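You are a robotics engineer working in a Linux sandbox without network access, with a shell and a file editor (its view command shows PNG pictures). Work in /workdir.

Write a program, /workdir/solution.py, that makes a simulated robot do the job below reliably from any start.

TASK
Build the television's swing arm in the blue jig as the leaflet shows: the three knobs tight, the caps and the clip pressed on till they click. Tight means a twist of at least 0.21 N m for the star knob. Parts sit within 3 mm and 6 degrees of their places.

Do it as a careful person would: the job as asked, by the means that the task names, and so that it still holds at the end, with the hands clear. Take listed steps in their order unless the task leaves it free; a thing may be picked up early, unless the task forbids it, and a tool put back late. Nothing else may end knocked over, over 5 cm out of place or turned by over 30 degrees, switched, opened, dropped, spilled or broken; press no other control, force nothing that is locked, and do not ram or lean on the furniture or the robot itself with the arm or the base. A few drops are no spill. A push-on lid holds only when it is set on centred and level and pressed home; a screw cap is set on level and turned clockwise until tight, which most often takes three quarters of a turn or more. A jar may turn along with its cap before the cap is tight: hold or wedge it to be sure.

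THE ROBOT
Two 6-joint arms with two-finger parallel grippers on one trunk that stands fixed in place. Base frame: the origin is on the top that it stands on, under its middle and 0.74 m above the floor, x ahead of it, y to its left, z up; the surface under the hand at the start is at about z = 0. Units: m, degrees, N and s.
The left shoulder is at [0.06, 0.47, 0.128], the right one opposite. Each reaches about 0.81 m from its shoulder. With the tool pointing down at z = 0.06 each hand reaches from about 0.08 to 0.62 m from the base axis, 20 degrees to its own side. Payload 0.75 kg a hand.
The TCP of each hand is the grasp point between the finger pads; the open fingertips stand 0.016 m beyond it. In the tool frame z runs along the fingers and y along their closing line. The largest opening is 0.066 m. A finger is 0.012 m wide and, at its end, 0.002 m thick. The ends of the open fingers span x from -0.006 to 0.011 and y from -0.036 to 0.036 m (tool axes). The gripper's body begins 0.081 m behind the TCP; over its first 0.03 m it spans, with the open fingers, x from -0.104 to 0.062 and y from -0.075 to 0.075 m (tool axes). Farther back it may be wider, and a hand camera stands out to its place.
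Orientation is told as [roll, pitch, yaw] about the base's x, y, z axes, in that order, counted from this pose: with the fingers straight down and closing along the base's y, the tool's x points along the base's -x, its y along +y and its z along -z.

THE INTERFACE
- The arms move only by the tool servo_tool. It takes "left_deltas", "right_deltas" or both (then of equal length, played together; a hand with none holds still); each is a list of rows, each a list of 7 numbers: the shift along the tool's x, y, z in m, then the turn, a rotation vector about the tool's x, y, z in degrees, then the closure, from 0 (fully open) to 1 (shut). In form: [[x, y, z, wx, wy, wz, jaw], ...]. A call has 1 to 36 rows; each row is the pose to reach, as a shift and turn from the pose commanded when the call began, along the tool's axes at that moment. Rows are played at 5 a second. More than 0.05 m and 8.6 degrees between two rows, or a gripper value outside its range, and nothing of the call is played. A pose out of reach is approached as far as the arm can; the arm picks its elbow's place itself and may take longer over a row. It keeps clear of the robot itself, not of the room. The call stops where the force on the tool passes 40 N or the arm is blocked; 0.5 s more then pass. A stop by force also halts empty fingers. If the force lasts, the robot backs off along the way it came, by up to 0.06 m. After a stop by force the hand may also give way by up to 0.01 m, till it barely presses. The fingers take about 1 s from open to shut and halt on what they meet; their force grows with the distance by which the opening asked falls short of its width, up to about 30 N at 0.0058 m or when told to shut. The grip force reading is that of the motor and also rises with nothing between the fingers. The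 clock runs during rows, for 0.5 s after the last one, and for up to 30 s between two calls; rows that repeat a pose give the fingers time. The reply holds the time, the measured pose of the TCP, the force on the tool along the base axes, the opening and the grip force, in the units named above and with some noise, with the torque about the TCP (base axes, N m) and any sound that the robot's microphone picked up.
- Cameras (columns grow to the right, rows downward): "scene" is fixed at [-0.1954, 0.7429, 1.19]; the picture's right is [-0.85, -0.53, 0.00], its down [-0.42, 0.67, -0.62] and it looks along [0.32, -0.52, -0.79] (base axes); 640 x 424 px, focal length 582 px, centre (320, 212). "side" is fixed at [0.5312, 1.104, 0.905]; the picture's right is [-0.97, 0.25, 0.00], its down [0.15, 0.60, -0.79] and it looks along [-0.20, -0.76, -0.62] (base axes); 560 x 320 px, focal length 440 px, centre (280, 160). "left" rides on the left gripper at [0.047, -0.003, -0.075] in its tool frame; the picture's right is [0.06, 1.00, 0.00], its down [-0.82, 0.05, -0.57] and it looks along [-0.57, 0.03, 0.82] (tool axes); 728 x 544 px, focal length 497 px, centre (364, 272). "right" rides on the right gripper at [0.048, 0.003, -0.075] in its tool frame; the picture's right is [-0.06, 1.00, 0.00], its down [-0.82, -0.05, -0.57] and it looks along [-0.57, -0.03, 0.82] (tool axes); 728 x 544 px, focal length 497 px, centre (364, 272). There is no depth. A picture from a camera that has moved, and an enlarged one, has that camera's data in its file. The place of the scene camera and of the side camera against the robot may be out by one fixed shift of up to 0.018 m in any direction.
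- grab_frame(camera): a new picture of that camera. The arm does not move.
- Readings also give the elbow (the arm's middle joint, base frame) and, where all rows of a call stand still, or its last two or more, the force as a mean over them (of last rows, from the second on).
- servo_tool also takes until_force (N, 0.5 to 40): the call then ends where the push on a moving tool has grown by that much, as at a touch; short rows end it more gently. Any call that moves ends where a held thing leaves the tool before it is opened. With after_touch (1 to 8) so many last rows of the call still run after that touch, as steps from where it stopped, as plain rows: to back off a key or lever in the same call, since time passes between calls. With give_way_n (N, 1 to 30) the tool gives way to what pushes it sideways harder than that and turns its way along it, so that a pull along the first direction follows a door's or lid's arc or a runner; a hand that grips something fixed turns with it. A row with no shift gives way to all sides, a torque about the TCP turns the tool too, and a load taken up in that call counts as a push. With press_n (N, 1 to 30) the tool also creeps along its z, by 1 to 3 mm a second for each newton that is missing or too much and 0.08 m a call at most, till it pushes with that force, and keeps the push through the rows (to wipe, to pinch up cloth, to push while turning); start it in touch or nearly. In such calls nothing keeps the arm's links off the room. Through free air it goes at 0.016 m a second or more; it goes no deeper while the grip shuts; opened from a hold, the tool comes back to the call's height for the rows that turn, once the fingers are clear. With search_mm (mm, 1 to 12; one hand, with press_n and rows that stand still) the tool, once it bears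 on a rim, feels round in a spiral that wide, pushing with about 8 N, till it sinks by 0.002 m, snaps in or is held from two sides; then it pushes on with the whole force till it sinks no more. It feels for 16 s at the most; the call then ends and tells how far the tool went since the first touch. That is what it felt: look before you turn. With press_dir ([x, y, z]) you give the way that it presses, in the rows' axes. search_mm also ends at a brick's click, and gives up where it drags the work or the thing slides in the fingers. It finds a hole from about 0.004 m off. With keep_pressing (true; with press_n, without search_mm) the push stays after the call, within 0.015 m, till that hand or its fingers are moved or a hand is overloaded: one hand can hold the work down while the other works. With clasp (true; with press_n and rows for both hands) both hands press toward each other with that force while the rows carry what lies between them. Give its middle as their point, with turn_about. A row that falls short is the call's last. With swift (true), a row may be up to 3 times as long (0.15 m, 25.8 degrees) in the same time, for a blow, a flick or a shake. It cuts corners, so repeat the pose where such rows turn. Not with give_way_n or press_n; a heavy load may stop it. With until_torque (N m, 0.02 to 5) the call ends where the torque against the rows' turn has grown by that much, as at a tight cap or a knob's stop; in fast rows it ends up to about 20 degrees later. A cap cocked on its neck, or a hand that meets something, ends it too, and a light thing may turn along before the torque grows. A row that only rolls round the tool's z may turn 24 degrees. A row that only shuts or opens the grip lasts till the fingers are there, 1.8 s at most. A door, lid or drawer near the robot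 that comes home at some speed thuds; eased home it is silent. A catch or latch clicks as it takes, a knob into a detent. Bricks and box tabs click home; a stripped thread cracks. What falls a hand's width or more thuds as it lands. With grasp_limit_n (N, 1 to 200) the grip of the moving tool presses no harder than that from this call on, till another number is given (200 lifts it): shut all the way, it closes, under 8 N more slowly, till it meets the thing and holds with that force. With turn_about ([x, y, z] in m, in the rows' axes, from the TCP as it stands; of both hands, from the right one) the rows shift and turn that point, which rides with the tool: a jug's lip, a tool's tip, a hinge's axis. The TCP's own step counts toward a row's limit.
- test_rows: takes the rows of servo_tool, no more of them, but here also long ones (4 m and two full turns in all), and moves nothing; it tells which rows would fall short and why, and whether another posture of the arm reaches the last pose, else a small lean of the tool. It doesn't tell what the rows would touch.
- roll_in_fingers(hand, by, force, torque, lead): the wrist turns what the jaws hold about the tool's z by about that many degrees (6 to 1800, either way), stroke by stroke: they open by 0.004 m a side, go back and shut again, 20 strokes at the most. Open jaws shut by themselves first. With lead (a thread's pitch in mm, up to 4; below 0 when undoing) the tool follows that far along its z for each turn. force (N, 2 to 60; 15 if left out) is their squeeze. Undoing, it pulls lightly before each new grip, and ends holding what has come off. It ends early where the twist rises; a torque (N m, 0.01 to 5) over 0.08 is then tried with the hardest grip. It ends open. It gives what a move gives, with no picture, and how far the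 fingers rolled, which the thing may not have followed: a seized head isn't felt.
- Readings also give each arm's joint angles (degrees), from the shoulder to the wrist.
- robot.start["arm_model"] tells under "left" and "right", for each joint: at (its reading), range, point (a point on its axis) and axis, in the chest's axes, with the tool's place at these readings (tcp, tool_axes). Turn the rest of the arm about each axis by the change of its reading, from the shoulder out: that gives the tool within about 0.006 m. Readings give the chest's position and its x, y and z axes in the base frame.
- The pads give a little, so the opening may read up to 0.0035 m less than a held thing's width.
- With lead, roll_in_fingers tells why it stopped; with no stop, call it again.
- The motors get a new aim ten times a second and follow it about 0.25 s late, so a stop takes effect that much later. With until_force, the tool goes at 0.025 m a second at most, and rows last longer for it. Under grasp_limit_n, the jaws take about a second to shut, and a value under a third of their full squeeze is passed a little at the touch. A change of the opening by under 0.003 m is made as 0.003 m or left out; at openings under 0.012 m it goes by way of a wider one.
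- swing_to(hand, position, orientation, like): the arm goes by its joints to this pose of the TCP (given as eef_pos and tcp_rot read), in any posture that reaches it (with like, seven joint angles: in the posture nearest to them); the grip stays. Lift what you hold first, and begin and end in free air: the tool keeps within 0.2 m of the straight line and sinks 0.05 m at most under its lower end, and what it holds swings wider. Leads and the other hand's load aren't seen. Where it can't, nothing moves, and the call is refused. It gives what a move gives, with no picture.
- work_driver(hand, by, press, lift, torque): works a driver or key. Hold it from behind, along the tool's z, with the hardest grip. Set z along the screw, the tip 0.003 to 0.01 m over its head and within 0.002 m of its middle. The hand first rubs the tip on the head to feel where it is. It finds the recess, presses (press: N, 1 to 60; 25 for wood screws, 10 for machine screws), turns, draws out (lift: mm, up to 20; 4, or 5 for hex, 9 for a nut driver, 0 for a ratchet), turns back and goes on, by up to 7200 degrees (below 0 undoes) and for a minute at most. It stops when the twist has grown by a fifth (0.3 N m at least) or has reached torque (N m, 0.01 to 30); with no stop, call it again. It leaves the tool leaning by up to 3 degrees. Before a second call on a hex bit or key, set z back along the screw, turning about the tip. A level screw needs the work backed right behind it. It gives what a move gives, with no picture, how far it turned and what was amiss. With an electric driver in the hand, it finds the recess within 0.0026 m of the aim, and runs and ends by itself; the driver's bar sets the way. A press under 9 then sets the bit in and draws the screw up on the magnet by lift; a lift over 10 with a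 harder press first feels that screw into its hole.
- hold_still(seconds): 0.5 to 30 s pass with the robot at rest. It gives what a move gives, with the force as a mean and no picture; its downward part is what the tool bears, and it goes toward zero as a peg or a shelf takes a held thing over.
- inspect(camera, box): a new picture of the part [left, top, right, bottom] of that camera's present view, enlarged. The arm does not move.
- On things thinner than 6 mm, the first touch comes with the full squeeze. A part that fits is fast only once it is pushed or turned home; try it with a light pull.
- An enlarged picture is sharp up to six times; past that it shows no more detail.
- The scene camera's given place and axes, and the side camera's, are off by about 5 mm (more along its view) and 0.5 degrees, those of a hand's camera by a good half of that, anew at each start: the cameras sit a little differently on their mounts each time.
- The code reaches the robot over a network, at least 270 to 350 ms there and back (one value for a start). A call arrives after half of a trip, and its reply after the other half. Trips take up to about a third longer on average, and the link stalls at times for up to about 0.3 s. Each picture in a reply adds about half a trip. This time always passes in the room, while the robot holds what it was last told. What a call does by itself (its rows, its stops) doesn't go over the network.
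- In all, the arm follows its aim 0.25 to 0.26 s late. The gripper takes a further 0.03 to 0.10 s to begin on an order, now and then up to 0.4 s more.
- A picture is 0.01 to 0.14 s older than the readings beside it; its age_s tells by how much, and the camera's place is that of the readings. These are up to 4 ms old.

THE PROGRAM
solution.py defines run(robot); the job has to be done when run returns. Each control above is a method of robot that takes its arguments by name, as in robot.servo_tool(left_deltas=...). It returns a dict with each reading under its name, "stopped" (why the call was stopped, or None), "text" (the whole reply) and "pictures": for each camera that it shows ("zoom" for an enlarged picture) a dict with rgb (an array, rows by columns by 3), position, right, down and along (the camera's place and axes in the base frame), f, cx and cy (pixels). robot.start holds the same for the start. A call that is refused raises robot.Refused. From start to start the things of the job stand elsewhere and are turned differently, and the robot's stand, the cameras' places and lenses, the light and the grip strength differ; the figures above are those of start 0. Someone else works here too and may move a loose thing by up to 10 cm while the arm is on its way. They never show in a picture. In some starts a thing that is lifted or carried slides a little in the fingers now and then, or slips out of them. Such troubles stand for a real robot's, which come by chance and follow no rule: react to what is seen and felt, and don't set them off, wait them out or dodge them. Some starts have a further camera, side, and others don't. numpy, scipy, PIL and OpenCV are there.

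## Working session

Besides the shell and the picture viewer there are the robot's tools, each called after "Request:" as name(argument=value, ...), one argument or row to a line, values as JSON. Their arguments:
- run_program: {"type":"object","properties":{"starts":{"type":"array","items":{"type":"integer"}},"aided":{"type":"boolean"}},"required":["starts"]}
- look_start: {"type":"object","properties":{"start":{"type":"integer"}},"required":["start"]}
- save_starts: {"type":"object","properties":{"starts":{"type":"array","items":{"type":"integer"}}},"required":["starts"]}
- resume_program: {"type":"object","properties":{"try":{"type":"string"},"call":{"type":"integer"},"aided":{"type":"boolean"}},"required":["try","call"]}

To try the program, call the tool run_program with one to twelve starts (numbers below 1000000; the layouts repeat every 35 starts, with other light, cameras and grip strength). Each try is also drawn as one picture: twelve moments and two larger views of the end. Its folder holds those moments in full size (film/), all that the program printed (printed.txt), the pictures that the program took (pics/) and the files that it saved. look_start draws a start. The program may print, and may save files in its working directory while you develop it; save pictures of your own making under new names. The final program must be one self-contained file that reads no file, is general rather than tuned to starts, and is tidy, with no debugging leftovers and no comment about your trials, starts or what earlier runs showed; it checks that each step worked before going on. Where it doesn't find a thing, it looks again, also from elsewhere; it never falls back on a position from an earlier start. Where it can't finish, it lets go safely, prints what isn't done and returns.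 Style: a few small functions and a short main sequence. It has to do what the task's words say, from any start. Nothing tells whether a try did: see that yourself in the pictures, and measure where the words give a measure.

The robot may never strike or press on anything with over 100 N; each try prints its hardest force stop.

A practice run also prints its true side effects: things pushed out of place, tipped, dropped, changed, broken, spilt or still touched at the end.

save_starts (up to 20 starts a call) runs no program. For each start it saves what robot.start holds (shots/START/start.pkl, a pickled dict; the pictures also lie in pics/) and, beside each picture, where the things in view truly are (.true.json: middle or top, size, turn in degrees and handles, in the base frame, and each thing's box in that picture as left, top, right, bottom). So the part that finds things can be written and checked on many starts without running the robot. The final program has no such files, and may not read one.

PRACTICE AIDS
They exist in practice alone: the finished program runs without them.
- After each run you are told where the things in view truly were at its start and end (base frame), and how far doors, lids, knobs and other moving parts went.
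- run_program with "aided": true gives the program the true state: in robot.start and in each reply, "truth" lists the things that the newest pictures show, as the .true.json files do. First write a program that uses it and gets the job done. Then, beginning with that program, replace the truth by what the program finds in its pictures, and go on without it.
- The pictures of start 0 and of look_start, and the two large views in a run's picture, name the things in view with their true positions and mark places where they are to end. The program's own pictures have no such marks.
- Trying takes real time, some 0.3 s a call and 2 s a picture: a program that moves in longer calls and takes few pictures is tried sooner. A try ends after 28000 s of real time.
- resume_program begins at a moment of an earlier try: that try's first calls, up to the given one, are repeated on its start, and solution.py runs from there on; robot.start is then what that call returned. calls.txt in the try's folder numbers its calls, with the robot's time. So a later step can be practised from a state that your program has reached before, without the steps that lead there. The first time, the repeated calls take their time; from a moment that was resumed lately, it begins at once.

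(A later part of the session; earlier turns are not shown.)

```bash
cd /workdir && cat src/30_vision.py src/50_calibrate.py
```

```text
# ---------------------------------------------------------------- pictures

COLOURS = {  # the least and the most hue (degrees, from -60), saturation and brightness against the surroundings
    "blue": ((190, .25, .1), (235, 1, 2)), "green": ((85, .25, .08), (165, 1, 2)),
    "yellow": ((41, .35, .3), (68, 1, 2)), "brown": ((17, .3, .1), (48, 1, 2)),
    "red": ((-20, .33, .15), (14, 1, 2)), "dark": ((-60, 0, 0), (300, .35, .66)),
}


class View:
    """A picture with the pose of its camera."""

    def __init__(self, picture):
        self.rgb, self.f = picture["rgb"], picture["f"]
        self.centre = np.array([picture["cx"], picture["cy"]]) - .5
        self.pose = shift(*picture["position"])
        axes = np.c_[picture["right"], picture["down"], picture["along"]]
        self.pose[:3, :3] = Rotation.from_matrix(axes).as_matrix()
        self.screens = []

    @functools.lru_cache(5)
    def tone(self):
        return np.log(cv2.GaussianBlur(self.rgb.astype(np.float32), (0, 0), .8) + 30)

    @functools.lru_cache(2)
    def ridges(self):
        """Padded half-size maps of the edges that run in each of eight directions."""
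        small = cv2.resize(self.tone(), None, fx=.5, fy=.5, interpolation=cv2.INTER_AREA)
        dx, dy = (cv2.Scharr(small, -1, *order) / 32 for order in ((1, 0), (0, 1)))
        total = (dx ** 2 + dy ** 2).sum(2)
        shares = [((dx * c + dy * s) ** 2).sum(2) / (total + 1e-9) for c, s, _ in circle(16)[:8].tolist()]
        return [np.pad(share ** 3 * total / (total + .07 ** 2), 120) for share in shares]

    @functools.lru_cache(26)
    def mask(self, colour):
        """The pixels of that colour; for "grey", those near an edge."""
        if colour == "grey":
            edges = cv2.morphologyEx(self.tone(), cv2.MORPH_GRADIENT, np.ones((3, 3))).max(2)
            return cv2.dilate(edges, np.ones((5, 5))) > .09
        shades = cv2.cvtColor(cv2.blur(self.rgb, (3, 3)) / self.hand.cast.astype(np.float32), cv2.COLOR_RGB2HSV)
        shades[..., 0] = (shades[..., 0] + 60) % 360 - 60
        shades[..., 2] /= ndimage.grey_closing(shades[..., 2], 201) + 1
        return cv2.inRange(shades, *COLOURS[colour]) > 0

    def project(self, points):
        local = carry(inv(self.pose), points)
        return self.centre + self.f * local[..., :2] / np.maximum(local[..., 2:], 1e-4)

    def ground(self, pixels, height=0.):
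        """Where the rays through the pixels meet a level plane."""
        flat = (np.asarray(pixels) - self.centre) / self.f
        rays = flat @ self.pose[:3, :2].T + self.pose[:3, 2]
        return self.pose[:3, 3] + rays * (height - self.pose[2, 3]) / np.minimum(rays[..., 2:], -1e-3)

    def frames(self, points, margin=3):
        pixels = self.project(points)
        return ((pixels > margin) & (pixels < np.array(self.rgb.shape[1::-1]) - 1 - margin)).all(-1)

    def shows(self, points):
        """Which points lie in the picture, and not behind one of the known things that screen it."""
        seen, eye = self.frames(points), self.pose[:3, 3]
        if self.screens and seen.any():
            aheads = np.array([thing.middle for thing in self.screens]) - eye
            nearest = (aheads ** 2).sum(1) - ((unit(points[seen] - eye) @ aheads.T) ** 2).max(0)
            for thing, miss in zip(self.screens, nearest):
                if miss < thing.shape.radius ** 2:
                    seen[seen] = ~thing.hides(eye, points[seen])
        return seen

    def lines(self, shape, pose):
        """The shape's lines that show in the picture, in its own frame."""
        eye = carry(inv(pose), self.pose[:3, 3])
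        points, tangents = shape.outline(eye)
        seen = self.shows(carry(pose, points))
        seen[seen] = ~shape.hides(eye, points[seen])
        return points[seen], tangents[seen]

    def trace(self, lines, pose):
        """The lines' pixels and the directions across them."""
        points, tangents = lines
        pixels = self.project(carry(pose, points))
        ahead = unit(self.project(carry(pose, points + 1e-4 * tangents)) - pixels)
        return pixels, ahead[:, ::-1] * (1, -1)

    def contrast(self, pixels, normals, reach):
        """The edge strength across each line, from -reach to reach pixels."""
        spots = pixels[:, None] + np.arange(-reach - 1, reach + 2)[:, None] * normals[:, None]
        ahead = (normals[:, ::-1] * (1, -1))[:, None]
        tones = sum(cv2.remap(self.tone(), (spots + k * ahead).astype(np.float32), None, cv2.INTER_LINEAR,
                              borderMode=cv2.BORDER_REPLICATE) for k in (-1.5, 0, 1.5))
        return norm(tones[:, 2:] - tones[:, :-2], axis=2) / 6

    def nearest_edges(self, pixels, normals, spread):
        """For each line the offset to the likeliest edge, and a weight for it."""
        reach = int(2.5 * spread) + 2
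        profile = self.contrast(pixels, normals, reach)
        before, peak, after = profile[:, :-2], profile[:, 1:-1], profile[:, 2:]
        offsets = np.arange(1 - reach, reach) + (before - after) / (2 * np.minimum(before + after - 2 * peak, -1e-6))
        strength = peak ** 2 / (peak ** 2 + .035 ** 2) * (.8 + .2 * np.minimum(peak / .2, 1))
        weights = strength * np.exp(-.5 * (offsets / spread) ** 2) * ((peak >= before) & (peak > after))
        best = np.arange(len(pixels)), weights.argmax(1)
        return np.clip(offsets[best], -reach, reach), weights[best]

    def best_slide(self, pixels, normals, reach):
        """The shift in pixels that lays the lines on edges best, and how well it does so."""
        reach, ridges = min(int(reach / 2), 119), self.ridges()
        kinds = (np.arctan2(normals[:, 1], normals[:, 0]) % np.pi / np.pi * 8).astype(int) % 8
        every = len(pixels) // 250 + 1
        corners = np.round((pixels[::every] - .5) / 2).astype(int) + 120 - reach
        score = sum(ridges[k][v:v + 2 * reach + 1, u:u + 2 * reach + 1]
                    for k, (u, v) in zip(kinds[::every], corners)) / len(corners)
        _, best, _, spot = cv2.minMaxLoc(score)
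        return 2. * (np.array(spot) - reach), best


def slide(view, shape, pose, reach):
    """The pose moved level, by up to about reach, to where the shape's lines meet edges best; with a score."""
    lines = view.lines(shape, pose)
    if len(lines[0]) < 8:
        return pose, 0.
    middle = carry(pose, lines[0].mean(0))
    step, score = view.best_slide(*view.trace(lines, pose), reach * view.f / norm(middle - view.pose[:3, 3]))
    return shift(*(view.ground(view.project(middle) + step, middle[2]) - middle)) @ pose, score


def fit(views, shape, guess, slack, spread=4., pivot=None, jolt=0.):
    """Lays the shape's lines on the edges that are within about spread pixels. The slack tells how far the guess
    may be off, as three shifts (mm) and turns (degrees) about the pivot. Gives the pose and the share of lines met."""
    pivot = shift(*carry(guess, shape.middle)) if pivot is None else pivot
    shape, pose = Shape().join(shape, inv(pivot) @ guess), pivot @ nudged(np.eye(4), jolt * UNITS * slack)
    scale = np.array(slack) * ([MM] * 3 + [np.pi / 180] * 3)
    for round_, spread in enumerate([*np.geomspace(spread, 1, int(3 * np.log(spread)) + 2), 1]):
        if round_ % 3 == 0:
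            sights = [(view, view.lines(shape, pose)) for view in views]
            sights = [sight for sight in sights if len(sight[1][0]) >= 8]
        if not sights:
            return guess, 0.
        terms = [edge_terms(view, lines, pose, spread) for view, lines in sights]
        slopes, offsets, weights = (np.concatenate(column) for column in zip(*terms))
        slopes = slopes * scale
        strayed = gap(np.eye(4), inv(pivot) @ pose) / UNITS / slack
        trust = weights * min(1., 150 / len(weights)) / spread
        step = np.linalg.solve(slopes.T * trust @ slopes + np.eye(6), slopes.T * trust @ offsets - strayed) * scale
        pose = pose @ shift(*step[:3]) @ turn(*np.degrees(step[3:]))
    return pose @ inv(pivot) @ guess, weights.mean()


def best_fit(views, shape, guess, slack, pivot=None):
    """The best of many fits that begin all over the slack, and then near the best of those."""
    pivot = shift(*carry(guess, shape.middle)) if pivot is None else pivot
    jolts = np.r_[np.zeros((1, 6)), np.random.default_rng(0).normal(size=(15, 6))]
    best = max((fit(views, shape, guess, slack, 9, pivot, jolt) for jolt in jolts), key=second)
    near = gap(np.eye(4), inv(pivot) @ best[0] @ inv(guess) @ pivot) / UNITS / slack
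    return max(best, *(fit(views, shape, guess, slack, 4, pivot, near - .3 * jolt) for jolt in jolts[:10]), key=second)


def edge_terms(view, lines, pose, spread):
    """How each line moves with the pose, how far it lies from its edge, and that edge's weight."""
    pixels, normals = view.trace(lines, pose)
    relative = inv(view.pose) @ pose
    local = carry(relative, lines[0])
    pull = np.c_[normals, -(normals * local[:, :2]).sum(1) / local[:, 2]] * view.f / local[:, 2:] @ relative[:3, :3]
    return np.c_[pull, np.cross(lines[0], pull)], *view.nearest_edges(pixels, normals, spread)


# ---------------------------------------------------------------- getting to know the arms

SURVEY = [(.30, 0, 0), (.30, -15, 60), (.22, -15, 120), (.32, -15, 110), (.38, -45, 60), (.46, -50, 60),
          (.38, -60, 25), (.46, -72, 0), (.46, -42, -50), (.46, -45, -120), (.22, -5, -120), (.22, -45, -60)]


def survey(hand, aside=0):
    """Pictures of the hand's side of the bench from high up."""
    side, views = np.sign(hand.shoulder[1]), []
    for reach, bearing, twist in SURVEY:
        goal = shift(*hand.shoulder[:2], HIGH) @ turn(z=side * bearing) @ shift(reach) @ turn(z=side * twist + aside)
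        hand.swing(goal @ DOWN)
        views.append(hand.look())
    return views


def find_eye(hand, views):
    """Sets the camera's place on the hand by the open fingers, which stand out in the mean of the views,
    and its colour cast by the grey bench."""
    mean = copy.copy(views[0])
    mean.rgb = np.exp(sum(np.log(view.rgb + np.float32(30)) for view in views) / len(views)) - 30
    mean.pose, mean.screens = hand.mount, []
    fingers = finger_shape(OPEN)
    starts = [hand.mount @ at(*step) @ inv(hand.mount) for step in itertools.product((-3, 3), (-3, 3), (-10, 0, 10))]
    fits = [fit([mean], fingers, start, (20, 20, 20, .3, .3, .3), 18, TIP) for start in starts]
    hand.eye = inv(max(fits, key=second)[0]) @ hand.mount
    tones = np.log(np.concatenate([view.rgb[:150:6, ::6].reshape(-1, 3) for view in views]) + 1.)
    tones = tones[(tones.min(1) > 4.3) & (tones.max(1) < 5.4)]
    tints = tones - tones.mean(1, keepdims=True)
    hand.cast = np.exp(np.median(tints[norm(tints - np.median(tints, 0), axis=1) < .12], 0))


def guess_jig(views):
    """The two ways in which the jig may lie on the large blue patch before the robot."""
    grid = np.mgrid[100:550:6, -420:420:6, 11:12].T[0] * MM
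    votes = np.zeros(grid.shape[:2])
    for view in views:
        seen = view.shows(grid)
        columns, rows = view.project(grid[seen]).astype(int).T
        votes[seen] += view.mask("blue")[rows, columns] - .5
    labels, count = ndimage.label(ndimage.binary_opening(votes > 0, iterations=3))
    if not count:
        raise Trouble("the jig is not in sight")
    patch = grid[labels == np.bincount(labels[labels > 0]).argmax()]
    middle, (length, breadth), yaw = cv2.minAreaRect(patch[:, :2].astype(np.float32) / MM)
    return [at(*middle, 0, yaw + 90 * (length < breadth) + flip) @ at(-130, 13) for flip in (0, 180)]


def sighting(view, shape, pose, doubt):
    """Where a large shape seems to be, from a camera that may be off by so many degrees; with a score."""
    yaws = np.arange(-(doubt // 2), doubt // 2 + 1) * 2.5
    start, _ = max((slide(view, shape, pose @ turn(z=yaw), .012 * doubt) for yaw in yaws), key=second)
    return fit([view], shape, start, np.array([4, 4, 4, .8, .8, .8]) * doubt, 3 + 2.5 * doubt)


def calibrate(hands, views, jig, sightings):
    """Sets the flaws of both arms so that their sightings of the jig agree. Gives the jig's pose."""
    traces = []
    for view, (pose, score) in zip(views, sightings):
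        points, tangents = view.lines(SHAPES["jig"], pose)
        if score > .45 and len(points) > 150:
            every = len(points) // 50
            traces.append((view, points[::every], *view.trace((points[::every], tangents[::every]), pose)))
    if any(sum(view.hand is hand for view, *_ in traces) < 2 for hand in hands):
        raise Trouble("the jig is not seen well")

    def errors(values):
        for hand, flaws in zip(hands, values[3:].reshape(2, -1)):
            hand.flaws = flaws
        return np.concatenate([hand.oddness() for hand in hands] + [
            np.arcsinh(((view.hand.placed(view).project(carry(jig @ at(*values[:2], 0, values[2]), points))
                         - pixels) * normals).sum(1) / 3) / 1.5 for view, points, pixels, normals in traces])

    values = least_squares(errors, np.r_[0, 0, 0, hands[0].flaws, hands[1].flaws], ftol=1e-3).x
    errors(values)
    for view in views:
        view.hand.placed(view)
    return jig @ at(*values[:2], 0, values[2])


def find_jig(hands, views):
    ways = [(jig, [sighting(view, SHAPES["jig"], jig, 4) for view in views]) for jig in guess_jig(views)]
    jig = calibrate(hands, views, *max(ways, key=lambda way: sum(map(second, way[1]))))
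    return calibrate(hands, views, jig, [sighting(view, SHAPES["jig"], jig, 1) for view in views])
```

```bash
cd /workdir && cat src/55_search.py src/60_cell.py
```

```text
# ---------------------------------------------------------------- finding the things

BENCH_GRID = np.mgrid[-680:680:6, -340:400:6, 0:1].T[0] * MM
FLOORS = {"jig": .0113, "board": .0076, "rack": .0058}


def lying(name, tilt):
    """The pose in which the thing lies over the origin when it is tilted so."""
    points = carry(turn(*tilt), SHAPES[name].points)
    return shift(*-(points.min(0) + points.max(0))[:2] / 2, -points[:, 2].min()) @ turn(*tilt)


def spun(shape, pose, yaw):
    """The pose turned about the upright through the shape's middle."""
    middle = shift(*carry(pose, shape.middle))
    return middle @ turn(z=yaw) @ inv(middle) @ pose


def named(things, name):
    return next(thing for thing in things if thing.name == name)


def screened(view, things):
    view.screens = view.screens[:1] + things
    return view


def likely_spots(views, name, known):
    """Where the views, taken together, show a patch of the thing's colour; the largest comes first."""
    grid = carry(named(known, "bench").pose @ at(z=4), BENCH_GRID)
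    for thing in known:
        if thing.name in FLOORS:
            grid[thing.distance(grid) < 0, 2] += FLOORS[thing.name]
    votes, weights = np.zeros((2, *grid.shape[:2]))
    for view in views:
        distances = norm(grid - view.pose[:3, 3], axis=2)
        seen = (distances < .7) & (grid[..., 0] > .02)
        seen[seen] = view.shows(grid[seen])
        seen = ndimage.binary_erosion(seen, iterations=2 if KINDS[name].colour == "grey" else 1)
        columns, rows = view.project(grid[seen]).round().astype(int).T
        votes[seen] += view.mask(KINDS[name].colour)[rows, columns] / distances[seen] ** 4
        weights[seen] += 1 / distances[seen] ** 4
    size = min(SHAPES[name].radius, .06) / .006
    share = np.subtract(*(ndimage.gaussian_filter(votes / (weights + 1), size * k) for k in (.5, 1.5)))
    peaks = (share == ndimage.maximum_filter(share, int(size) * 2 + 1)) & (share > .01)
    return grid[peaks][np.argsort(-share[peaks])] - .004 * UP


def colour_match(view, name, pose):
    """How well the thing's outline at this pose agrees with the patch of its colour, from 0 to 1."""
    if KINDS[name].colour == "grey":
        return 1.
    shape, eye = SHAPES[name], view.pose[:3, 3]
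    middle = carry(pose, shape.middle)
    spots = middle + np.mgrid[-1:1:30j, -1:1:30j].reshape(2, -1).T * 1.2 * shape.radius @ view.pose[:3, :2].T
    inside = shape.hides(carry(inv(pose), eye), carry(inv(pose), 2 * spots - eye)).reshape(30, 30)
    seen = view.shows(view.ground(view.project(spots), middle[2])) & ndimage.binary_dilation(inside, iterations=4).ravel()
    columns, rows = view.project(spots[seen]).round().astype(int).T
    coloured, inside = view.mask(KINDS[name].colour)[rows, columns], inside.ravel()[seen]
    return min(1., (coloured & inside).sum() / (1 + (coloured | inside).sum()) / .6)


def in_sight(view, shape, pose):
    """One if most of the shape is in sight, and less as more of it is screened."""
    return min(1., view.shows(carry(pose, shape.points * .9 + shape.middle * .1)).mean() / .7)


def best_views(views, spot, radius):
    """The views that show most of the ground about the spot, and from nearest."""
    ring = spot + np.r_[circle(8), circle(4) / 2] * radius + UP * .025
    worths = np.array([view.shows(ring).mean() ** 2 / norm(spot - view.pose[:3, 3]) for view in views])
    return [views[k] for k in np.argsort(-worths)[:3] if worths[k] >= .5 * worths.max()]


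def recognise(views, name, spot, reach, tilts):
    """The pose near the spot at which the views show the thing best, with a score."""
    shape, kind = SHAPES[name], KINDS[name]
    views = best_views(views, spot, shape.radius * .7)
    step = 5 if shape.radius > .06 else 10 if shape.radius > .03 else 15
    tries = [slide(views[0], shape, shift(*spot) @ turn(z=yaw) @ lying(name, tilt), reach) for tilt in tilts
             for yaw in range(0, 360 if sum(tilt) % 180 else kind.period or 1, step)]
    tries = [slide(views[0], shape, spun(shape, pose, yaw), reach / 2) for pose, _ in sorted(tries, key=second)[-12:]
             for yaw in (-step / 2, 0, step / 2)]
    tries = sorted(tries, key=second)[-12:]
    slack = (8, 8, 8, 10, 10, 6) if name == "plate" else (5, 5, 1, .5, .5, 6)
    fits = [fit(views[:1], shape, pose, slack, 6 if name == "plate" else 3) for pose, _ in tries]
    fits = [fit(views, shape, pose, slack, 3) for pose, _ in sorted(fits, key=second)[-5:]]
    return max(((pose, score * max(colour_match(view, name, pose) * in_sight(view, shape, pose) for view in views))
                for pose, score in fits), key=second)


def find_all(views, name, known, count):
    """Up to so many things of this name that the views show beside the known ones."""
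    spots = likely_spots([screened(view, known) for view in views], name, known)
    tilts, finds = KINDS[name].tilts, []
    for ways, spot in itertools.product((tilts[:1], tilts[1:]), spots[:count + 6]):
        if ways and sum(score > .55 for _, score in finds) < count:
            pose, score = recognise(views, name, spot, .01 + SHAPES[name].radius * .7, ways)
            finds = sorted(finds + [(Thing(name, pose), score)], key=second, reverse=True)
            finds = [(thing, score) for k, (thing, score) in enumerate(finds) if score > .35
                     and all(norm(other.middle - thing.middle) > thing.shape.radius for other, _ in finds[:k])]
    LOG(name,[(t.middle.round(3),round(float(s),2)) for t,s in finds])  #D
    return [thing for thing, _ in finds[:count]]


def find_furniture(hands, views, jig):
    """The jig, the robot's feet, the bench and the leaflet that stands behind the jig."""
    things = [Thing("jig", jig), Thing("pole", np.eye(4))] + [Thing("arm's foot", shift(*hand.shoulder[:2])) for hand in hands]
    views = [screened(view, things) for view in views]
    leaflet, behind = SHAPES["leaflet"], jig @ at(130, 215, 0, 90)
    views = best_views(views, behind[:3, 3], .15)
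    tries = [slide(view, leaflet, behind @ at(0, y, 0, yaw), .06) for view in views for y in (-100, 0, 100) for yaw in range(-12, 13, 3)]
    fits = [fit(views, leaflet, pose, (20, 20, 2, .5, 1, 3), 8) for pose, _ in sorted(tries, key=second)[-6:]]
    return things + [Thing("bench", jig @ at(145, 28)), Thing("leaflet", max(fits, key=second)[0])]


def find_washers(views, board):
    """The washers on the board's pegs: a row of white nylon ones and a row of steel ones."""
    ways = []
    for yaw in (0, 180):
        places = [(name, carry(board.pose @ turn(z=yaw), np.array([x, y, 18]) * MM)) for x in (-64, 0, 64)
                  for name, y in (("nylon washer", 32), ("steel washer", -32))]
        finds = [(name, *recognise(views, name, spot, .006, [(0, 0)])) for name, spot in places]
        ways.append(([Thing(name, pose) for name, pose, score in finds if score > .5], sum(score for *_, score in finds)))
        LOG('washers', np.round([f[2] for f in finds], 2))  #D
    return max(ways, key=second)[0]


def find_things(views, known):
    """The known things and all the loose ones that the views show."""
    things = list(known)
    for name, kind in KINDS.items():
        missing = kind.count - sum(thing.name == name for thing in things)
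        if missing > 0:
            things += find_all(views, name, things, missing)
        if name == "board" == things[-1].name:
            things += find_washers(views, things[-1])
    return things


# ---------------------------------------------------------------- moving among the things

@functools.lru_cache(16)
def gripper_points(opening):
    """Points on the hand, in the tool's frame, and the room that each of them needs."""
    fingers = [(x, side * (opening / 2 / MM + y), 15.5 - up) for side in (1, -1) for up in (0, 6, 14, 24, 36, 50, 66, 82)
               for x in np.linspace(-2 - .37 * up, 9 + (.2 if up < 40 else .3) * up, 3) for y in (0, 1.6 + .45 * up)]
    body = [np.mgrid[-36:30:4j, -75:75:7j, -120:-81:3j], np.mgrid[35:62:2j, -24:24:3j, -110:-72:3j],
            np.mgrid[-108:-50:4j, -35:35:4j, -135:-92:3j], np.mgrid[-40:40:3j, -40:40:3j, -220:-150:3j]]
    points = np.concatenate([fingers] + [box.reshape(3, -1).T for box in body]) * MM
    return points, np.clip((TIP[2, 3] - points[:, 2]) * .06, 0, .015)


class Cell:
    """The two hands and all that is known of the things about them."""

    def __init__(self, robot):
        self.hands = [Hand(robot, side) for side in ("left", "right")]
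        self.things, self.surveys = [], 0
        for hand in self.hands:
            hand.swing(hand.home)
        views = self.survey()
        for hand in self.hands:
            find_eye(hand, [view for view in views if view.hand is hand])
        self.furniture = find_furniture(self.hands, views, find_jig(self.hands, [view.hand.placed(view) for view in views]))
        self.built = [self.furniture.pop(0)]
        self.take_stock(views)
        SURVEYED(self, views)  #D

    def survey(self):
        """Pictures of the whole bench, each time from other angles."""
        views = []
        self.park(*self.hands)
        for hand in self.hands:
            views += survey(hand, (0, 20, -20, 35, -35)[self.surveys % 5])
            hand.swing(hand.home)
        self.surveys += 1
        return views

    def views_of(self, spot):
        """Pictures of a spot on the bench from up to three sides."""
        hand = min(self.hands, key=lambda hand: norm(spot - hand.shoulder))
        points, needs = gripper_points(OPEN)
        goals = [shift(*spot[:2], .21) @ turn(z=yaw) @ shift(-back) @ DOWN for yaw in range(0, 360, 15) for back in (.13, .24)]
        goals = [goal for goal in goals if hand.leeway(goal) > 2 and norm(goal[:2, 3] - hand.shoulder[:2]) > .2
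                 and self.room(carry(goal, points), needs) > .02 and abs(hand.joints_for(goal)[5]) < 130]
        goals.sort(key=lambda goal: hand.joints_for(goal)[5])
        views, hand.opening = [], OPEN
        for third in filter(len, np.array_split(goals, 3)):
            self.travel(hand, min(third, key=lambda goal: round(norm(goal[:3, 3] - spot), 2)))
            views.append(hand.look())
        return views

    def take_stock(self, views):
        self.things = find_things(views, self.furniture + self.built)

    def find_again(self, thing):
        """Looks for a lost thing where it was last, and then all over. Washers may have gone with their board."""
        self.things = self.others(thing)
        views = self.views_of(thing.middle)
        found = find_all(views, thing.name, self.things, 1)
        if found and "washer" not in thing.name:
            self.things += found
        else:
            self.take_stock(views + self.survey())

    def others(self, *things):
        return [thing for thing in self.things if thing not in things]

    def room(self, points, needs, *ignored):
        """How far the points stay from the things, beyond what they need."""
        middle = points.mean(0)
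        near = [thing for thing in self.others(*ignored)
                if norm(thing.middle - middle) < thing.shape.radius + norm(points - middle, axis=1).max() + .03]
        return min([(thing.distance(points) - needs).min() for thing in near] + [.03])

    def route(self, hand, goal, height):
        """The joint angles of a way up to the height, across and down to the goal, with the room that it leaves."""
        ends = [hand.raised(pose, height) for pose in (hand.pose, goal)]
        across = np.linspace(*map(hand.joints_for, ends), 25)
        points, needs = gripper_points(round(hand.width, 3))
        if hand.part:
            load = carry(hand.held, hand.part.shape.edges[::8, :3])
            points, needs = np.r_[points, load], np.r_[needs, 0 * load[:, 0]]
        rooms = [self.room(carry(hand.pose_at(joints), points), needs, hand.part) for joints in across]
        return [*hand.line(hand.pose, ends[0]), *across[1:], *hand.line(ends[1], goal)], min(rooms)

    def travel(self, hand, goal):
        """Takes the hand to the pose over whatever lies between, with the other hand out of the way."""
        if goal is not hand.home:
            self.park(*(other for other in self.hands if other is not hand))
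        for height in np.arange(.06, HIGH + .001, .025):
            route, room = self.route(hand, goal, height)
            if room > .018:
                break
        if room < 0 and goal is not hand.home and hand.away:
            self.park(hand)
            self.travel(hand, goal)
        elif not hand.follow(route, .8):
            raise Trouble(f"the {hand.side} arm is held up")

    def park(self, *hands):
        for hand in hands:
            if hand.away:
                self.travel(hand, hand.home)

    def look(self, hand, *wanted):
        """A picture in which all but the wanted things count as screens."""
        return screened(hand.look(), self.others(*wanted))


# ---------------------------------------------------------------- choosing grips

GRIPS = {  # where the pads go (mm), their turns about z, the width there, and the most lean when it is built in
    "nylon washer": ((0, 0, 4.2), (0,), 32, 31), "steel washer": ((0, 0, 4.2), (0,), 30, 31),
    "bush": ((0, 0, 13), (0,), 17.5, 31), "knob": ((0, 0, 9.5), (0,), 30, 1),
    "long arm": ((76, 0, 9), (0, 180), 23.5, 31), "short arm": ((60, 0, 9), (0, 180), 23.5, 31),
    "swivel head": ((0, 0, 9), (0, 180), 33.8, 31), "plate": ((-1, 0, 3), (180,), 56, 81),
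    "cap": ((0, 0, 8), (0,), 14.5, 31), "clip": ((0, 0, 9), (0, 180), 17.5, 21),
}
LEANS = sorted({*range(-180, 180, 10), 45, -45})
HOVER, TO_TAKE, TO_LEAVE = .04, .016, .008
Hold = collections.namedtuple("Hold", "worth pose")
Step = collections.namedtuple("Step", "worth thing hand grip start end final")


@functools.lru_cache(None)
def grips(name):
    """The poses of the tool in the part's frame."""
    spot, yaws, *_ = GRIPS[name]
    pad = at(z=PAD[2, 3] / MM) if name == "knob" else PAD
    tools = [at(*spot, yaw) @ turn(y=lean) @ DOWN @ inv(pad) for yaw in yaws for lean in LEANS]
    points, needs = gripper_points(OPEN)
    return np.array([tool for tool in tools if (SHAPES[name].distance(carry(tool, points)) > needs * .6).all()])


def opening_for(name, spare):
    return min(OPEN, GRIPS[name][2] * MM + spare)


def lean_of(tools):
    return np.degrees(np.arccos(np.clip(-tools[..., 2, 2], -1, 1)))


def worth_of(cell, hand, tool, opening, thing, rise=HOVER):
    """How well the hand stands at this pose, from zero down, or None if it cannot come and go there."""
    ways = [tool, shift(z=rise) @ tool, tool @ shift(z=-min(rise, HOVER))]
    points, needs = gripper_points(opening)
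    if hand.leeway(tool) < 0 or (carry(tool, points)[:, 2] - needs).min() < -.004:
        return None
    leeway = min(map(hand.leeway, ways))
    room = cell.room(np.concatenate([carry(way, points) for way in ways]), np.tile(needs, 3), thing)
    worth = min(leeway / 12, 1) + min(room / .004, 1) - 2 - (lean_of(tool) / 40) ** 2 - .2 * (hand.joints_for(tool)[5] / 150) ** 2
    return worth if leeway > 0 and room > -.0025 else None


def holds(cell, thing, pose, period, most_lean=66, rise=HOVER, spare=TO_TAKE):
    """The best Hold for each hand and grip that can take the thing at this pose and raise it."""
    found = {}
    for yaw in range(0, 360, period or 20):
        turned = pose @ turn(z=yaw)
        tools = turned @ grips(thing.name)
        for k, hand in itertools.product(np.flatnonzero((lean_of(tools) < most_lean) & (abs(tools[:, 2, 1]) < .4)), cell.hands):
            worth = worth_of(cell, hand, tools[k], opening_for(thing.name, spare), thing, rise)
            if worth is not None and worth - 3 * abs(tools[k, 2, 1]) > found.get((hand, k), (-np.inf,))[0]:
                found[hand, k] = Hold(worth - 3 * abs(tools[k, 2, 1]), turned)
    return found


def rest_poses(cell, thing):
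    """Poses in which the thing could be laid down for a new grip: between the arms, and where it is."""
    spots = sorted(np.mgrid[.11:.5:.02, -.24:.25:.03, 0:1].reshape(3, -1).T,
                   key=lambda spot: max(norm(spot - hand.shoulder) for hand in cell.hands))
    poses, used = [], []
    for spot in [thing.middle * (1, 1, 0), *spots]:
        if len(used) < 4 and all(norm(spot - other) > .05 for other in used) and cell.room(spot[None], .012, thing) > .025:
            ways = [shift(*spot) @ turn(z=yaw) @ lying(thing.name, tilt) for tilt in KINDS[thing.name].tilts[:1 + (thing.shape.radius < .03)]
                    for yaw in range(0, 360 if sum(tilt) % 180 else KINDS[thing.name].period or 1, 30)]
            ways = [pose for pose in ways if cell.room(carry(pose, thing.shape.edges[::4, :3]), 0, thing) > .012]
            poses, used = poses + ways, used + [spot] * bool(ways)
    return poses


def next_step(cell, things, goal, rise):
    """The first step of the best way to get one of the things to the goal, if need be by laying it down between."""
    name, period = things[0].name, KINDS[things[0].name].period
    starts = [(thing, holds(cell, thing, thing.pose, period)) for thing in things]
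    ahead = final = holds(cell, things[0], goal, period * (name != "knob"), GRIPS[name][3], rise, TO_LEAVE)

    def best(starts):
        steps = [Step(hold.worth + ahead[way].worth, thing, way[0], grips(name)[way[1]], hold.pose, ahead[way].pose,
                      ahead[way] is final.get(way)) for thing, start in starts for way, hold in start.items() if way in ahead]
        return max(steps, key=lambda step: step.worth, default=None)

    step = best(starts)
    if step is None or step.worth < -1.3:
        start = max(starts, key=lambda start: max([hold.worth for hold in start[1].values()], default=-np.inf))
        rests = [holds(cell, start[0], pose, period) for pose in rest_poses(cell, start[0])]
        ahead = dict(final)
        for rest in rests * 3:
            onward = max([hold.worth + ahead[way].worth for way, hold in rest.items() if way in ahead], default=-99) - 1
            ahead.update({way: Hold(hold.worth + onward, hold.pose) for way, hold in rest.items()
                          if hold.worth + onward > ahead.get(way, (-50,))[0]})
        step = max(filter(None, [step, best([start])]), key=lambda step: step.worth, default=None)
    if step is None:
        raise Trouble(f"no hand can bring the {name} to its place")
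    LOG('step', name, step.hand.side, round(step.worth, 2), 'final' * step.final, step.start[:3, 3], lean_of(step.start @ step.grip), step.end[:3, 3], lean_of(step.end @ step.grip), step.hand.joints_for(step.end @ step.grip))  #D
    return step
```

```bash
cd /workdir && cat src/70_handle.py dev/debug.py dev/t1.py dev/build.sh dev/lg.sh dev/ed.py
```

```text
# ---------------------------------------------------------------- taking and leaving

def sight(cell, hand, thing, pose, grip):
    """Takes the hand to just behind the grip and looks whether, and exactly how, the thing lies there."""
    hand.opening = OPEN
    cell.travel(hand, pose @ grip @ shift(z=-HOVER))
    view = cell.look(hand, thing)
    seen, _ = max((slide(view, thing.shape, spun(thing.shape, pose, yaw), .012) for yaw in (0, -3, 3)), key=second)
    seen, score = best_fit([view], thing.shape, seen, (2, 2, 2, .5, .5, 4))
    SHOW('take', view, [(thing.shape, seen)], score, g6(pose, seen))  #D
    if score < .45:
        raise Lost(thing)
    thing.move_to(seen)


def seize(hand, thing, grip):
    """Comes down on the thing and grips it."""
    tool = thing.pose @ grip
    hand.opening = opening_for(thing.name, TO_TAKE)
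    hand.descend(shift(z=max(0, -carry(tool, gripper_points(0)[0])[:, 2].min())) @ tool, (.02, .005), 2 * MM)
    hand.gripped = hand.set_jaws(0)
    LOG('width', hand.width, g6(tool, hand.pose))  #D
    if not -.005 < hand.width - opening_for(thing.name, 0) < .004:
        hand.set_jaws(hand.width + TO_TAKE)
        raise Lost(thing)
    hand.part, hand.held = thing, inv(hand.pose) @ thing.pose
    hand.held = shift(y=-carry(hand.held, np.array(GRIPS[thing.name][0]) * MM)[1]) @ hand.held


def take(cell, step):
    sight(cell, step.hand, step.thing, step.start, step.grip)
    seize(step.hand, step.thing, step.grip)
    step.hand.glide(shift(z=HOVER) @ step.hand.pose)


def sight_held(hand, view):
    """Measures how the part sits in the fingers, in which it may have slid."""
    for give in (1, 2.5, 5):
        slack = np.array([2 * give, .4, 2 * give, 1, 5 * give, 2])
        pose, score = best_fit([view], hand.part.shape, hand.pose @ hand.held, slack, hand.pose @ PAD)
        SHOW('held', view, [(hand.part.shape, pose)], score, g6(hand.held, inv(hand.pose) @ pose))  #D
        if score > .45:
            break
    TRUE(hand.part.name, pose[:3, 3])  #D
    if score < .3:
        raise Trouble(f"the {hand.part.name} is not in the fingers as it should be")
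    hand.held = inv(hand.pose) @ pose
    hand.part.move_to(pose)


def leave(hand, thing):
    """Opens the fingers a little and rises."""
    hand.part = None
    thing.move_to(hand.pose @ hand.held)
    hand.set_jaws(opening_for(thing.name, TO_LEAVE))
    hand.glide(hand.raised(hand.pose, hand.pose[2, 3] + HOVER))


def lay_down(cell, step):
    hand = step.hand
    cell.travel(hand, shift(z=HOVER) @ step.end @ step.grip)
    sight_held(hand, cell.look(hand, step.thing))
    hand.descend(shift(z=-MM) @ step.end @ inv(hand.held), (.02, .006), 3 * MM)
    LOG('laid', g6(step.end, hand.pose @ hand.held))  #D
    leave(hand, step.thing)
    step.thing.move_to(step.end)


def let_go(cell, hand):
    """Sets down what the hand holds, as it hangs, on the nearest free spot."""
    thing, (points, needs) = hand.part, gripper_points(OPEN)
    drop = carry(thing.pose, thing.shape.points)[:, 2].min() - .02
    moves = [shift(*(spot - thing.middle)[:2], -drop) for spot in np.mgrid[.12:.5:.03, -.5:.51:.03, 0:1].reshape(3, -1).T]
    cloud = np.r_[carry(hand.pose, points), carry(thing.pose, thing.shape.points) - .02 * UP]
    move = max(moves, key=lambda move: min(hand.leeway(move @ hand.pose), 3) + 100 * cell.room(carry(move, cloud), 0, thing) - norm(move[:2, 3]))
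    cell.travel(hand, move @ hand.pose)
    hand.lower(.05, 10)
    leave(hand, thing)
    raise Lost(thing)


# ---------------------------------------------------------------- building

Job = collections.namedtuple("Job", "name base seat rise edge proud")


def jobs():
    """The leaflet's steps. Each part has a seat on an earlier one. Counted from the seat, it clears its post at rise,
    meets the close fit at edge, and stands proud until it is fastened."""
    for base, link in (("jig", "long arm"), ("long arm", "short arm"), ("short arm", "swivel head")):
        seat = NEXT_SEAT.get(base, FIRST_SEAT)
        names, levels = ("nylon washer", "bush", link, "steel washer", "knob"), np.cumsum([0, WASHER, FLANGE, LINK, WASHER])
        for name, level, edge, proud in zip(names, levels, (30, 30, 27, POST, POST), (0, 0, 0, 0, 7.5)):
            yield Job(name, base, seat @ at(z=level), *np.array([POST - level, edge - level, proud]) * MM)
    yield Job("plate", "swivel head", STUDS, .016, .016, 0)
    for y in (STUD_GAP, -STUD_GAP):
        yield Job("cap", "swivel head", STUDS @ at(0, y, TAB), .011, .011, .004)
    yield Job("clip", "long arm", CLIP_SEAT, .014, .014, .004)


def sight_seat(cell, view, base, seat):
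    """Where the picture shows the seat to be, going by its base and by what is built on that."""
    work, parts = Shape(), cell.built[cell.built.index(base):]
    for thing in parts:
        work.join(thing.shape, thing.pose)
    work.crop(seat[:3, 3], .06)
    move, score = best_fit([screened(view, cell.others(*parts))], work, np.eye(4), (2, 2, 1.5, .3, .3, .5), shift(*seat[:3, 3]))
    SHOW('work', view, [(work, move)], score, g6(seat, move @ seat))  #D
    return move @ seat


def line_up(cell, step, job):
    """Brings the part over its post by a look from beside it, and wiggles it on. Gives the seat's pose as seen."""
    hand, tool = step.hand, shift(z=job.rise + .018) @ step.end @ inv(step.hand.held)
    cell.travel(hand, max((tool @ shift(y=y) for y in (-.033, .033)), key=hand.leeway))
    view = cell.look(hand, step.thing)
    sight_held(hand, view)
    seat = sight_seat(cell, view, named(cell.built, job.base), step.end)
    spare = job.rise - job.edge
    hand.descend(shift(z=job.edge + MM) @ seat @ inv(hand.held), (spare + .016, spare / 2 + .01, .005), MM)
    hand.wiggle(gap(seat, step.thing.pose)[2] - job.edge + .005)
    LOG('wiggled', g6(seat, step.thing.pose) - (0, 0, job.edge / MM, 0, 0, 0))  #D
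    return seat


def feel_down(hand, job, seat):
    """Lets the part sink along its post, feeling for the way where it catches. Light parts tip under a firm push."""
    if job.name in NEXT_SEAT:
        hand.lower(gap(seat, hand.part.pose)[2] + .003, 10)
        hand.press(22, search_mm=2)
    elif gap(seat, hand.part.pose)[2] > job.proud + MM:
        hand.press(2, search_mm=3)
    LOG('down', g6(seat, hand.part.pose))  #D


def set_on(cell, step, job):
    """Gets the part down onto its seat. Gives the seat's pose as seen."""
    for _ in range(4):
        seat = line_up(cell, step, job)
        for _ in range(2):
            feel_down(step.hand, job, seat)
            sight_held(step.hand, cell.look(step.hand, step.thing))
            LOG('DOWN', job.name, g6(seat, step.thing.pose))  #D
            miss = gap(seat, step.thing.pose)
            if norm(miss[:2]) < .004 and miss[2] < job.proud + .005:
                return seat
            if norm(miss[:2]) > .002:
                break
    raise Trouble(f"the {job.name} does not go on")


def screw_down(hand, seat):
    """Turns the knob down in strokes that end on a lobe's pitch, until it is tight."""
    hand.part = None
    for stroke in range(14):
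        if hand.roll(155 - hand.aim[5], until_torque=.25)["stopped"]:
            for _ in range(8):
                hand.roll(3, 2)
                LOG('  twist', hand.twist, hand.joints[5])  #D
                if hand.twist > .33:
                    hand.roll(-2)
                    return True
        LOG('  stroke', hand.twist, g6(seat, hand.pose @ at(z=15.5))[:3], hand.width)  #D
        hand.set_jaws(opening_for("knob", .014))
        hand.roll(-60 * ((hand.aim[5] + 160) // 60), 23)
        if gap(seat, hand.pose @ TIP)[2] < .0025:
            hand.glide(shift(z=.012) @ hand.pose, .2)
        hand.dip(seat[2, 3] + TIP[2, 3] + max(.007, .011 - stroke * MM))
        hand.set_jaws(0)
    return False


def fasten(hand, job, seat):
    """Screws down a knob, or presses a cap or the clip till it clicks. Tells whether that worked."""
    if job.name == "knob":
        return screw_down(hand, seat)
    for force in (20, 30):
        if job.proud and not hand.clicks:
            hand.press(force, 3)
            LOG('clicks', hand.clicks, g6(seat, hand.pose @ hand.held))  #D
    return hand.clicks or not job.proud


def sits(cell, hand, thing, seat):
    """Looks whether the part that was just let go lies level and all the way down on its seat."""
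    view = cell.look(hand, thing)
    guesses = [shift(*seat[:3, 3]) @ turn(z=yaw_of(thing.pose)), thing.pose]
    pose, score = max((best_fit([view], thing.shape, guess, (1, 1, 3, 2, 2, 3), guess) for guess in guesses), key=second)
    SHOW('sits', view, [(thing.shape, pose)], score, g6(guesses[0], pose))  #D
    TRUE(thing.name, thing.middle, carry(seat, thing.shape.middle))  #D
    if score < .4:
        raise Lost(thing)
    thing.move_to(pose)
    return norm(gap(seat, pose)[:2]) < .003 and gap(seat, pose)[2] < .003 and lean_of(pose @ DOWN) < 5


def build_in(cell, step, job):
    hand, thing = step.hand, step.thing
    hand.clicks = 0
    seat = set_on(cell, step, job)
    for _ in range(3):
        fast = fasten(hand, job, seat)
        leave(hand, thing)
        if sits(cell, hand, thing, seat) and fast:
            thing.move_to(step.end)
            cell.built.append(thing)
            SAVE(cell)  #D
            return
        seize(hand, thing, step.grip)
        feel_down(hand, job, seat)
    raise Trouble(f"the {job.name} does not go home")


def advance(cell, job):
    """Makes one move toward the job: frees a hand, looks for the part, lays it down for a new grip or builds it in."""
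    for hand in cell.hands:
        if hand.part:
            let_go(cell, hand)
    things = [thing for thing in cell.others(*cell.built) if thing.name == job.name]
    if not things:
        cell.take_stock(cell.survey())
        raise Trouble(f"no {job.name} is in sight")
    step = next_step(cell, things, named(cell.built, job.base).pose @ job.seat, job.rise + .018)
    take(cell, step)
    if step.final:
        build_in(cell, step, job)
    else:
        lay_down(cell, step)


def install(cell, job):
    count, troubles, lost = len(cell.built), 0, []
    for _ in range(20):
        try:
            while lost:
                cell.find_again(lost.pop())
            advance(cell, job)
        except Trouble as trouble:
            LOG('TROUBLE', trouble)  #D
            lost += [trouble.thing] if isinstance(trouble, Lost) else []
            troubles += 1
            if troubles > 4:
                raise
        if len(cell.built) > count:
            return
    raise Trouble(f"the {job.name} does not get to its place")


import os, pickle, time, traceback
cv2.setNumThreads(1)
np.set_printoptions(suppress=True,linewidth=250,precision=3)
ST=dict(calls=0,clock=0,last=None,n=0)
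def g6(a,b): return (gap(a,b)*[1e3,1e3,1e3,1,1,1]).round(1)
def LOG(*a):
    with open('log.txt','a') as f: print(f"[{ST['calls']} {ST['clock']:.0f}s]",*[round(float(x),4) if isinstance(x,(float,np.floating)) else x for x in a],file=f)
def draw(view,items,crop=True,size=None,pad=15):
    pts=[view.trace(view.lines(s,T),T)[0] for s,T in items]; allp=np.concatenate(pts+[np.zeros((0,2))]); H,W=view.rgb.shape[:2]
    x0,y0,w,h=0,0,W,H
    if crop and len(allp):
        c=(allp.min(0)+allp.max(0))/2; e=(allp.max(0)-allp.min(0))+2*pad; w=max(e[0],e[1]*4/3); h=w*3/4; x0,y0=c[0]-w/2,c[1]-h/2
    k=(size or 728)/w
    im=cv2.warpAffine(np.ascontiguousarray(view.rgb[...,::-1]),np.array([[k,0,-x0*k],[0,k,-y0*k]]),(int(w*k+.5),int(h*k+.5)),flags=cv2.INTER_CUBIC)
    im=(255*(im/255.)**.8).astype(np.uint8)
    for p,col in zip(pts,[(0,255,0),(255,0,255),(255,255,0),(0,255,255)]*9):
        for u,v in p: cv2.circle(im,(int((u-x0)*k*16),int((v-y0)*k*16)),10,col,-1,cv2.LINE_AA,4)
    return im
def SHOW(tag,view,items,*a):
    os.makedirs('dbg',exist_ok=True); ST['n']+=1; name=f"{ST['calls']:03d}{'abcdefghij'[ST['n']%10]}_{tag}"
    cv2.imwrite(f"dbg/{name}.jpg",draw(view,items,True,600,30),[1,92]); LOG(name[3:],*a)
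    pickle.dump(dict(png=cv2.imencode('.png',view.rgb)[1],pose=view.pose,f=view.f,centre=view.centre,cast=view.hand.cast,width=view.hand.width,tool=view.hand.pose,
        screens=[(t.name,t.pose) for t in view.screens],items=[(next((k for k,v in SHAPES.items() if v is s),None),T) for s,T in items],built=[(t.name,t.pose) for t in ST['cell'].built] if 'cell' in ST else []),open(f"dbg/{name}.pkl",'wb'))
class Spy:
    def __init__(s,r): s.r=r; s.start=r.start; s.Refused=r.Refused
    def __getattr__(s,name):
        def call(**k):
            ST['calls']+=1; ST['n']=-1; r=getattr(s.r,name)(**k); ST['clock']=r.get('clock',ST['clock']); ST['last']=r
            if r.get('truth'): ST['truth']=r['truth']
            with open('replies.txt','a') as f: print(ST['calls'],name,{a:(len(b) if 'deltas' in a else b) for a,b in k.items()},r['text'].replace('\n',' | '),file=f)
            if r.get('stopped') and 'changed by as much' not in r['stopped']: LOG('STOPPED',r['stopped'].replace('; the commanded pose is now the measured one',''))
            for l in r['text'].split('\n'):
                if any(w in l for w in('sound','click','thud','crack','heard')): LOG('SOUND',l)
            return r
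        return call
def SURVEYED(cell,views):
    out={h.side:dict(mount=h.mount,views=[(cv2.imencode('.png',v.rgb)[1],v.joints) for v in views if v.hand is h]) for h in cell.hands}
    pickle.dump((out,cell.hands[0].robot.start.get('truth')),open('survey.pkl','wb')); LOG([h.flaws.round(1) for h in cell.hands],g6(np.eye(4),cell.built[0].pose)); SAVE(cell)
def SAVE(cell):
    ST['cell']=cell; os.makedirs('state',exist_ok=True); ix=lambda t:cell.things.index(t) if t else None
    pickle.dump(dict(hands=[{**h.__dict__,'robot':None,'part':ix(h.part)} for h in cell.hands],things=[(t.name,t.pose) for t in cell.things],built=[ix(t) for t in cell.built]),open(f"state/{ST['calls']}.pkl",'wb')); LOG('SAVED',len(cell.built)-1,'built')
def RESTORE(robot):
    robot=Spy(robot)
    if robot.start.get('clock',1)==0: return Cell(robot)
    run,call=open('/workdir/dev/resume.txt').read().split(); d=pickle.load(open(f'/workdir/runs/{run}/state/{call}.pkl','rb')); ST['calls']=int(call)
    c=Cell.__new__(Cell); c.things=[Thing(*t) for t in d['things']]; c.built=[c.things[i] for i in d['built']]; c.hands=[]; c.stale=False; c.surveys=1; c.furniture=[t for t in c.things if t.name not in KINDS and t.name!='jig']
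    for h in d['hands']:
        c.hands.append(Hand.__new__(Hand)); c.hands[-1].__dict__={**h,'robot':robot,'part':None if h['part'] is None else c.things[h['part']]}
    ST['cell']=c; return c
def TRUE(name,near,want=None):
    ts=[t for t in ST.get('truth',[]) if name in t['name']]
    if ts: t=min(ts,key=lambda t:norm(t['centre']-near)); LOG('  TRUE',t['name'],t['centre'],t['yaw'],'tilt',t['tilt'],t['foot_top_z'],'' if want is None else f"ERR {((t['centre']-want)*1e3).round(1)}")
def run(robot):
    try:
        cell=RESTORE(robot)
        for job in list(jobs())[len(cell.built)-1:]: install(cell,job)
        cell.park(*cell.hands)
    except Exception: LOG(traceback.format_exc())
#!/bin/bash
# build.sh [extra files...]  -> solution.py (debug) ; build.sh final -> stripped
cd /workdir
if [ "$1" = final ]; then cat src/*.py | grep -v '#D$' > solution.py; else cat src/*.py dev/debug.py "$@" > solution.py; fi
python3 -c "import runpy;runpy.run_path('solution.py')"
#!/bin/bash
# lg.sh RUN from to [grep -v pattern]
awk -v a=${2:-0} -v b=${3:-99999} '/^\[[0-9]+ /{n=substr($1,2)+0} n>=a && n<=b' /workdir/runs/$1/log.txt | grep -vE "changed by as much|^ +[~^]+$|^  File|^    |${4:-zzzz}" | sed -E 's/ +/ /g; s/\[ /[/g; s/^\[([0-9]+) [0-9]+s\]/\1/; s/stopped in row [0-9]+ \([a-z]+ hand\)://' | cut -c1-190
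def sub(f,a,b,c=1):
    f=path(f); s=open(f).read(); assert a in s,(f,a); open(f,'w').write(s.replace(a,b,c))
def path(f):
    import glob
    return glob.glob(f'/workdir/src/{f}_*.py')[0] if isinstance(f,int) else '/workdir/'+f
def between(f,a,b,new):
    f=path(f); s=open(f).read(); i=s.index(a); j=s.index(b,i+1) if b else len(s); open(f,'w').write(s[:i]+new+s[j:])
```

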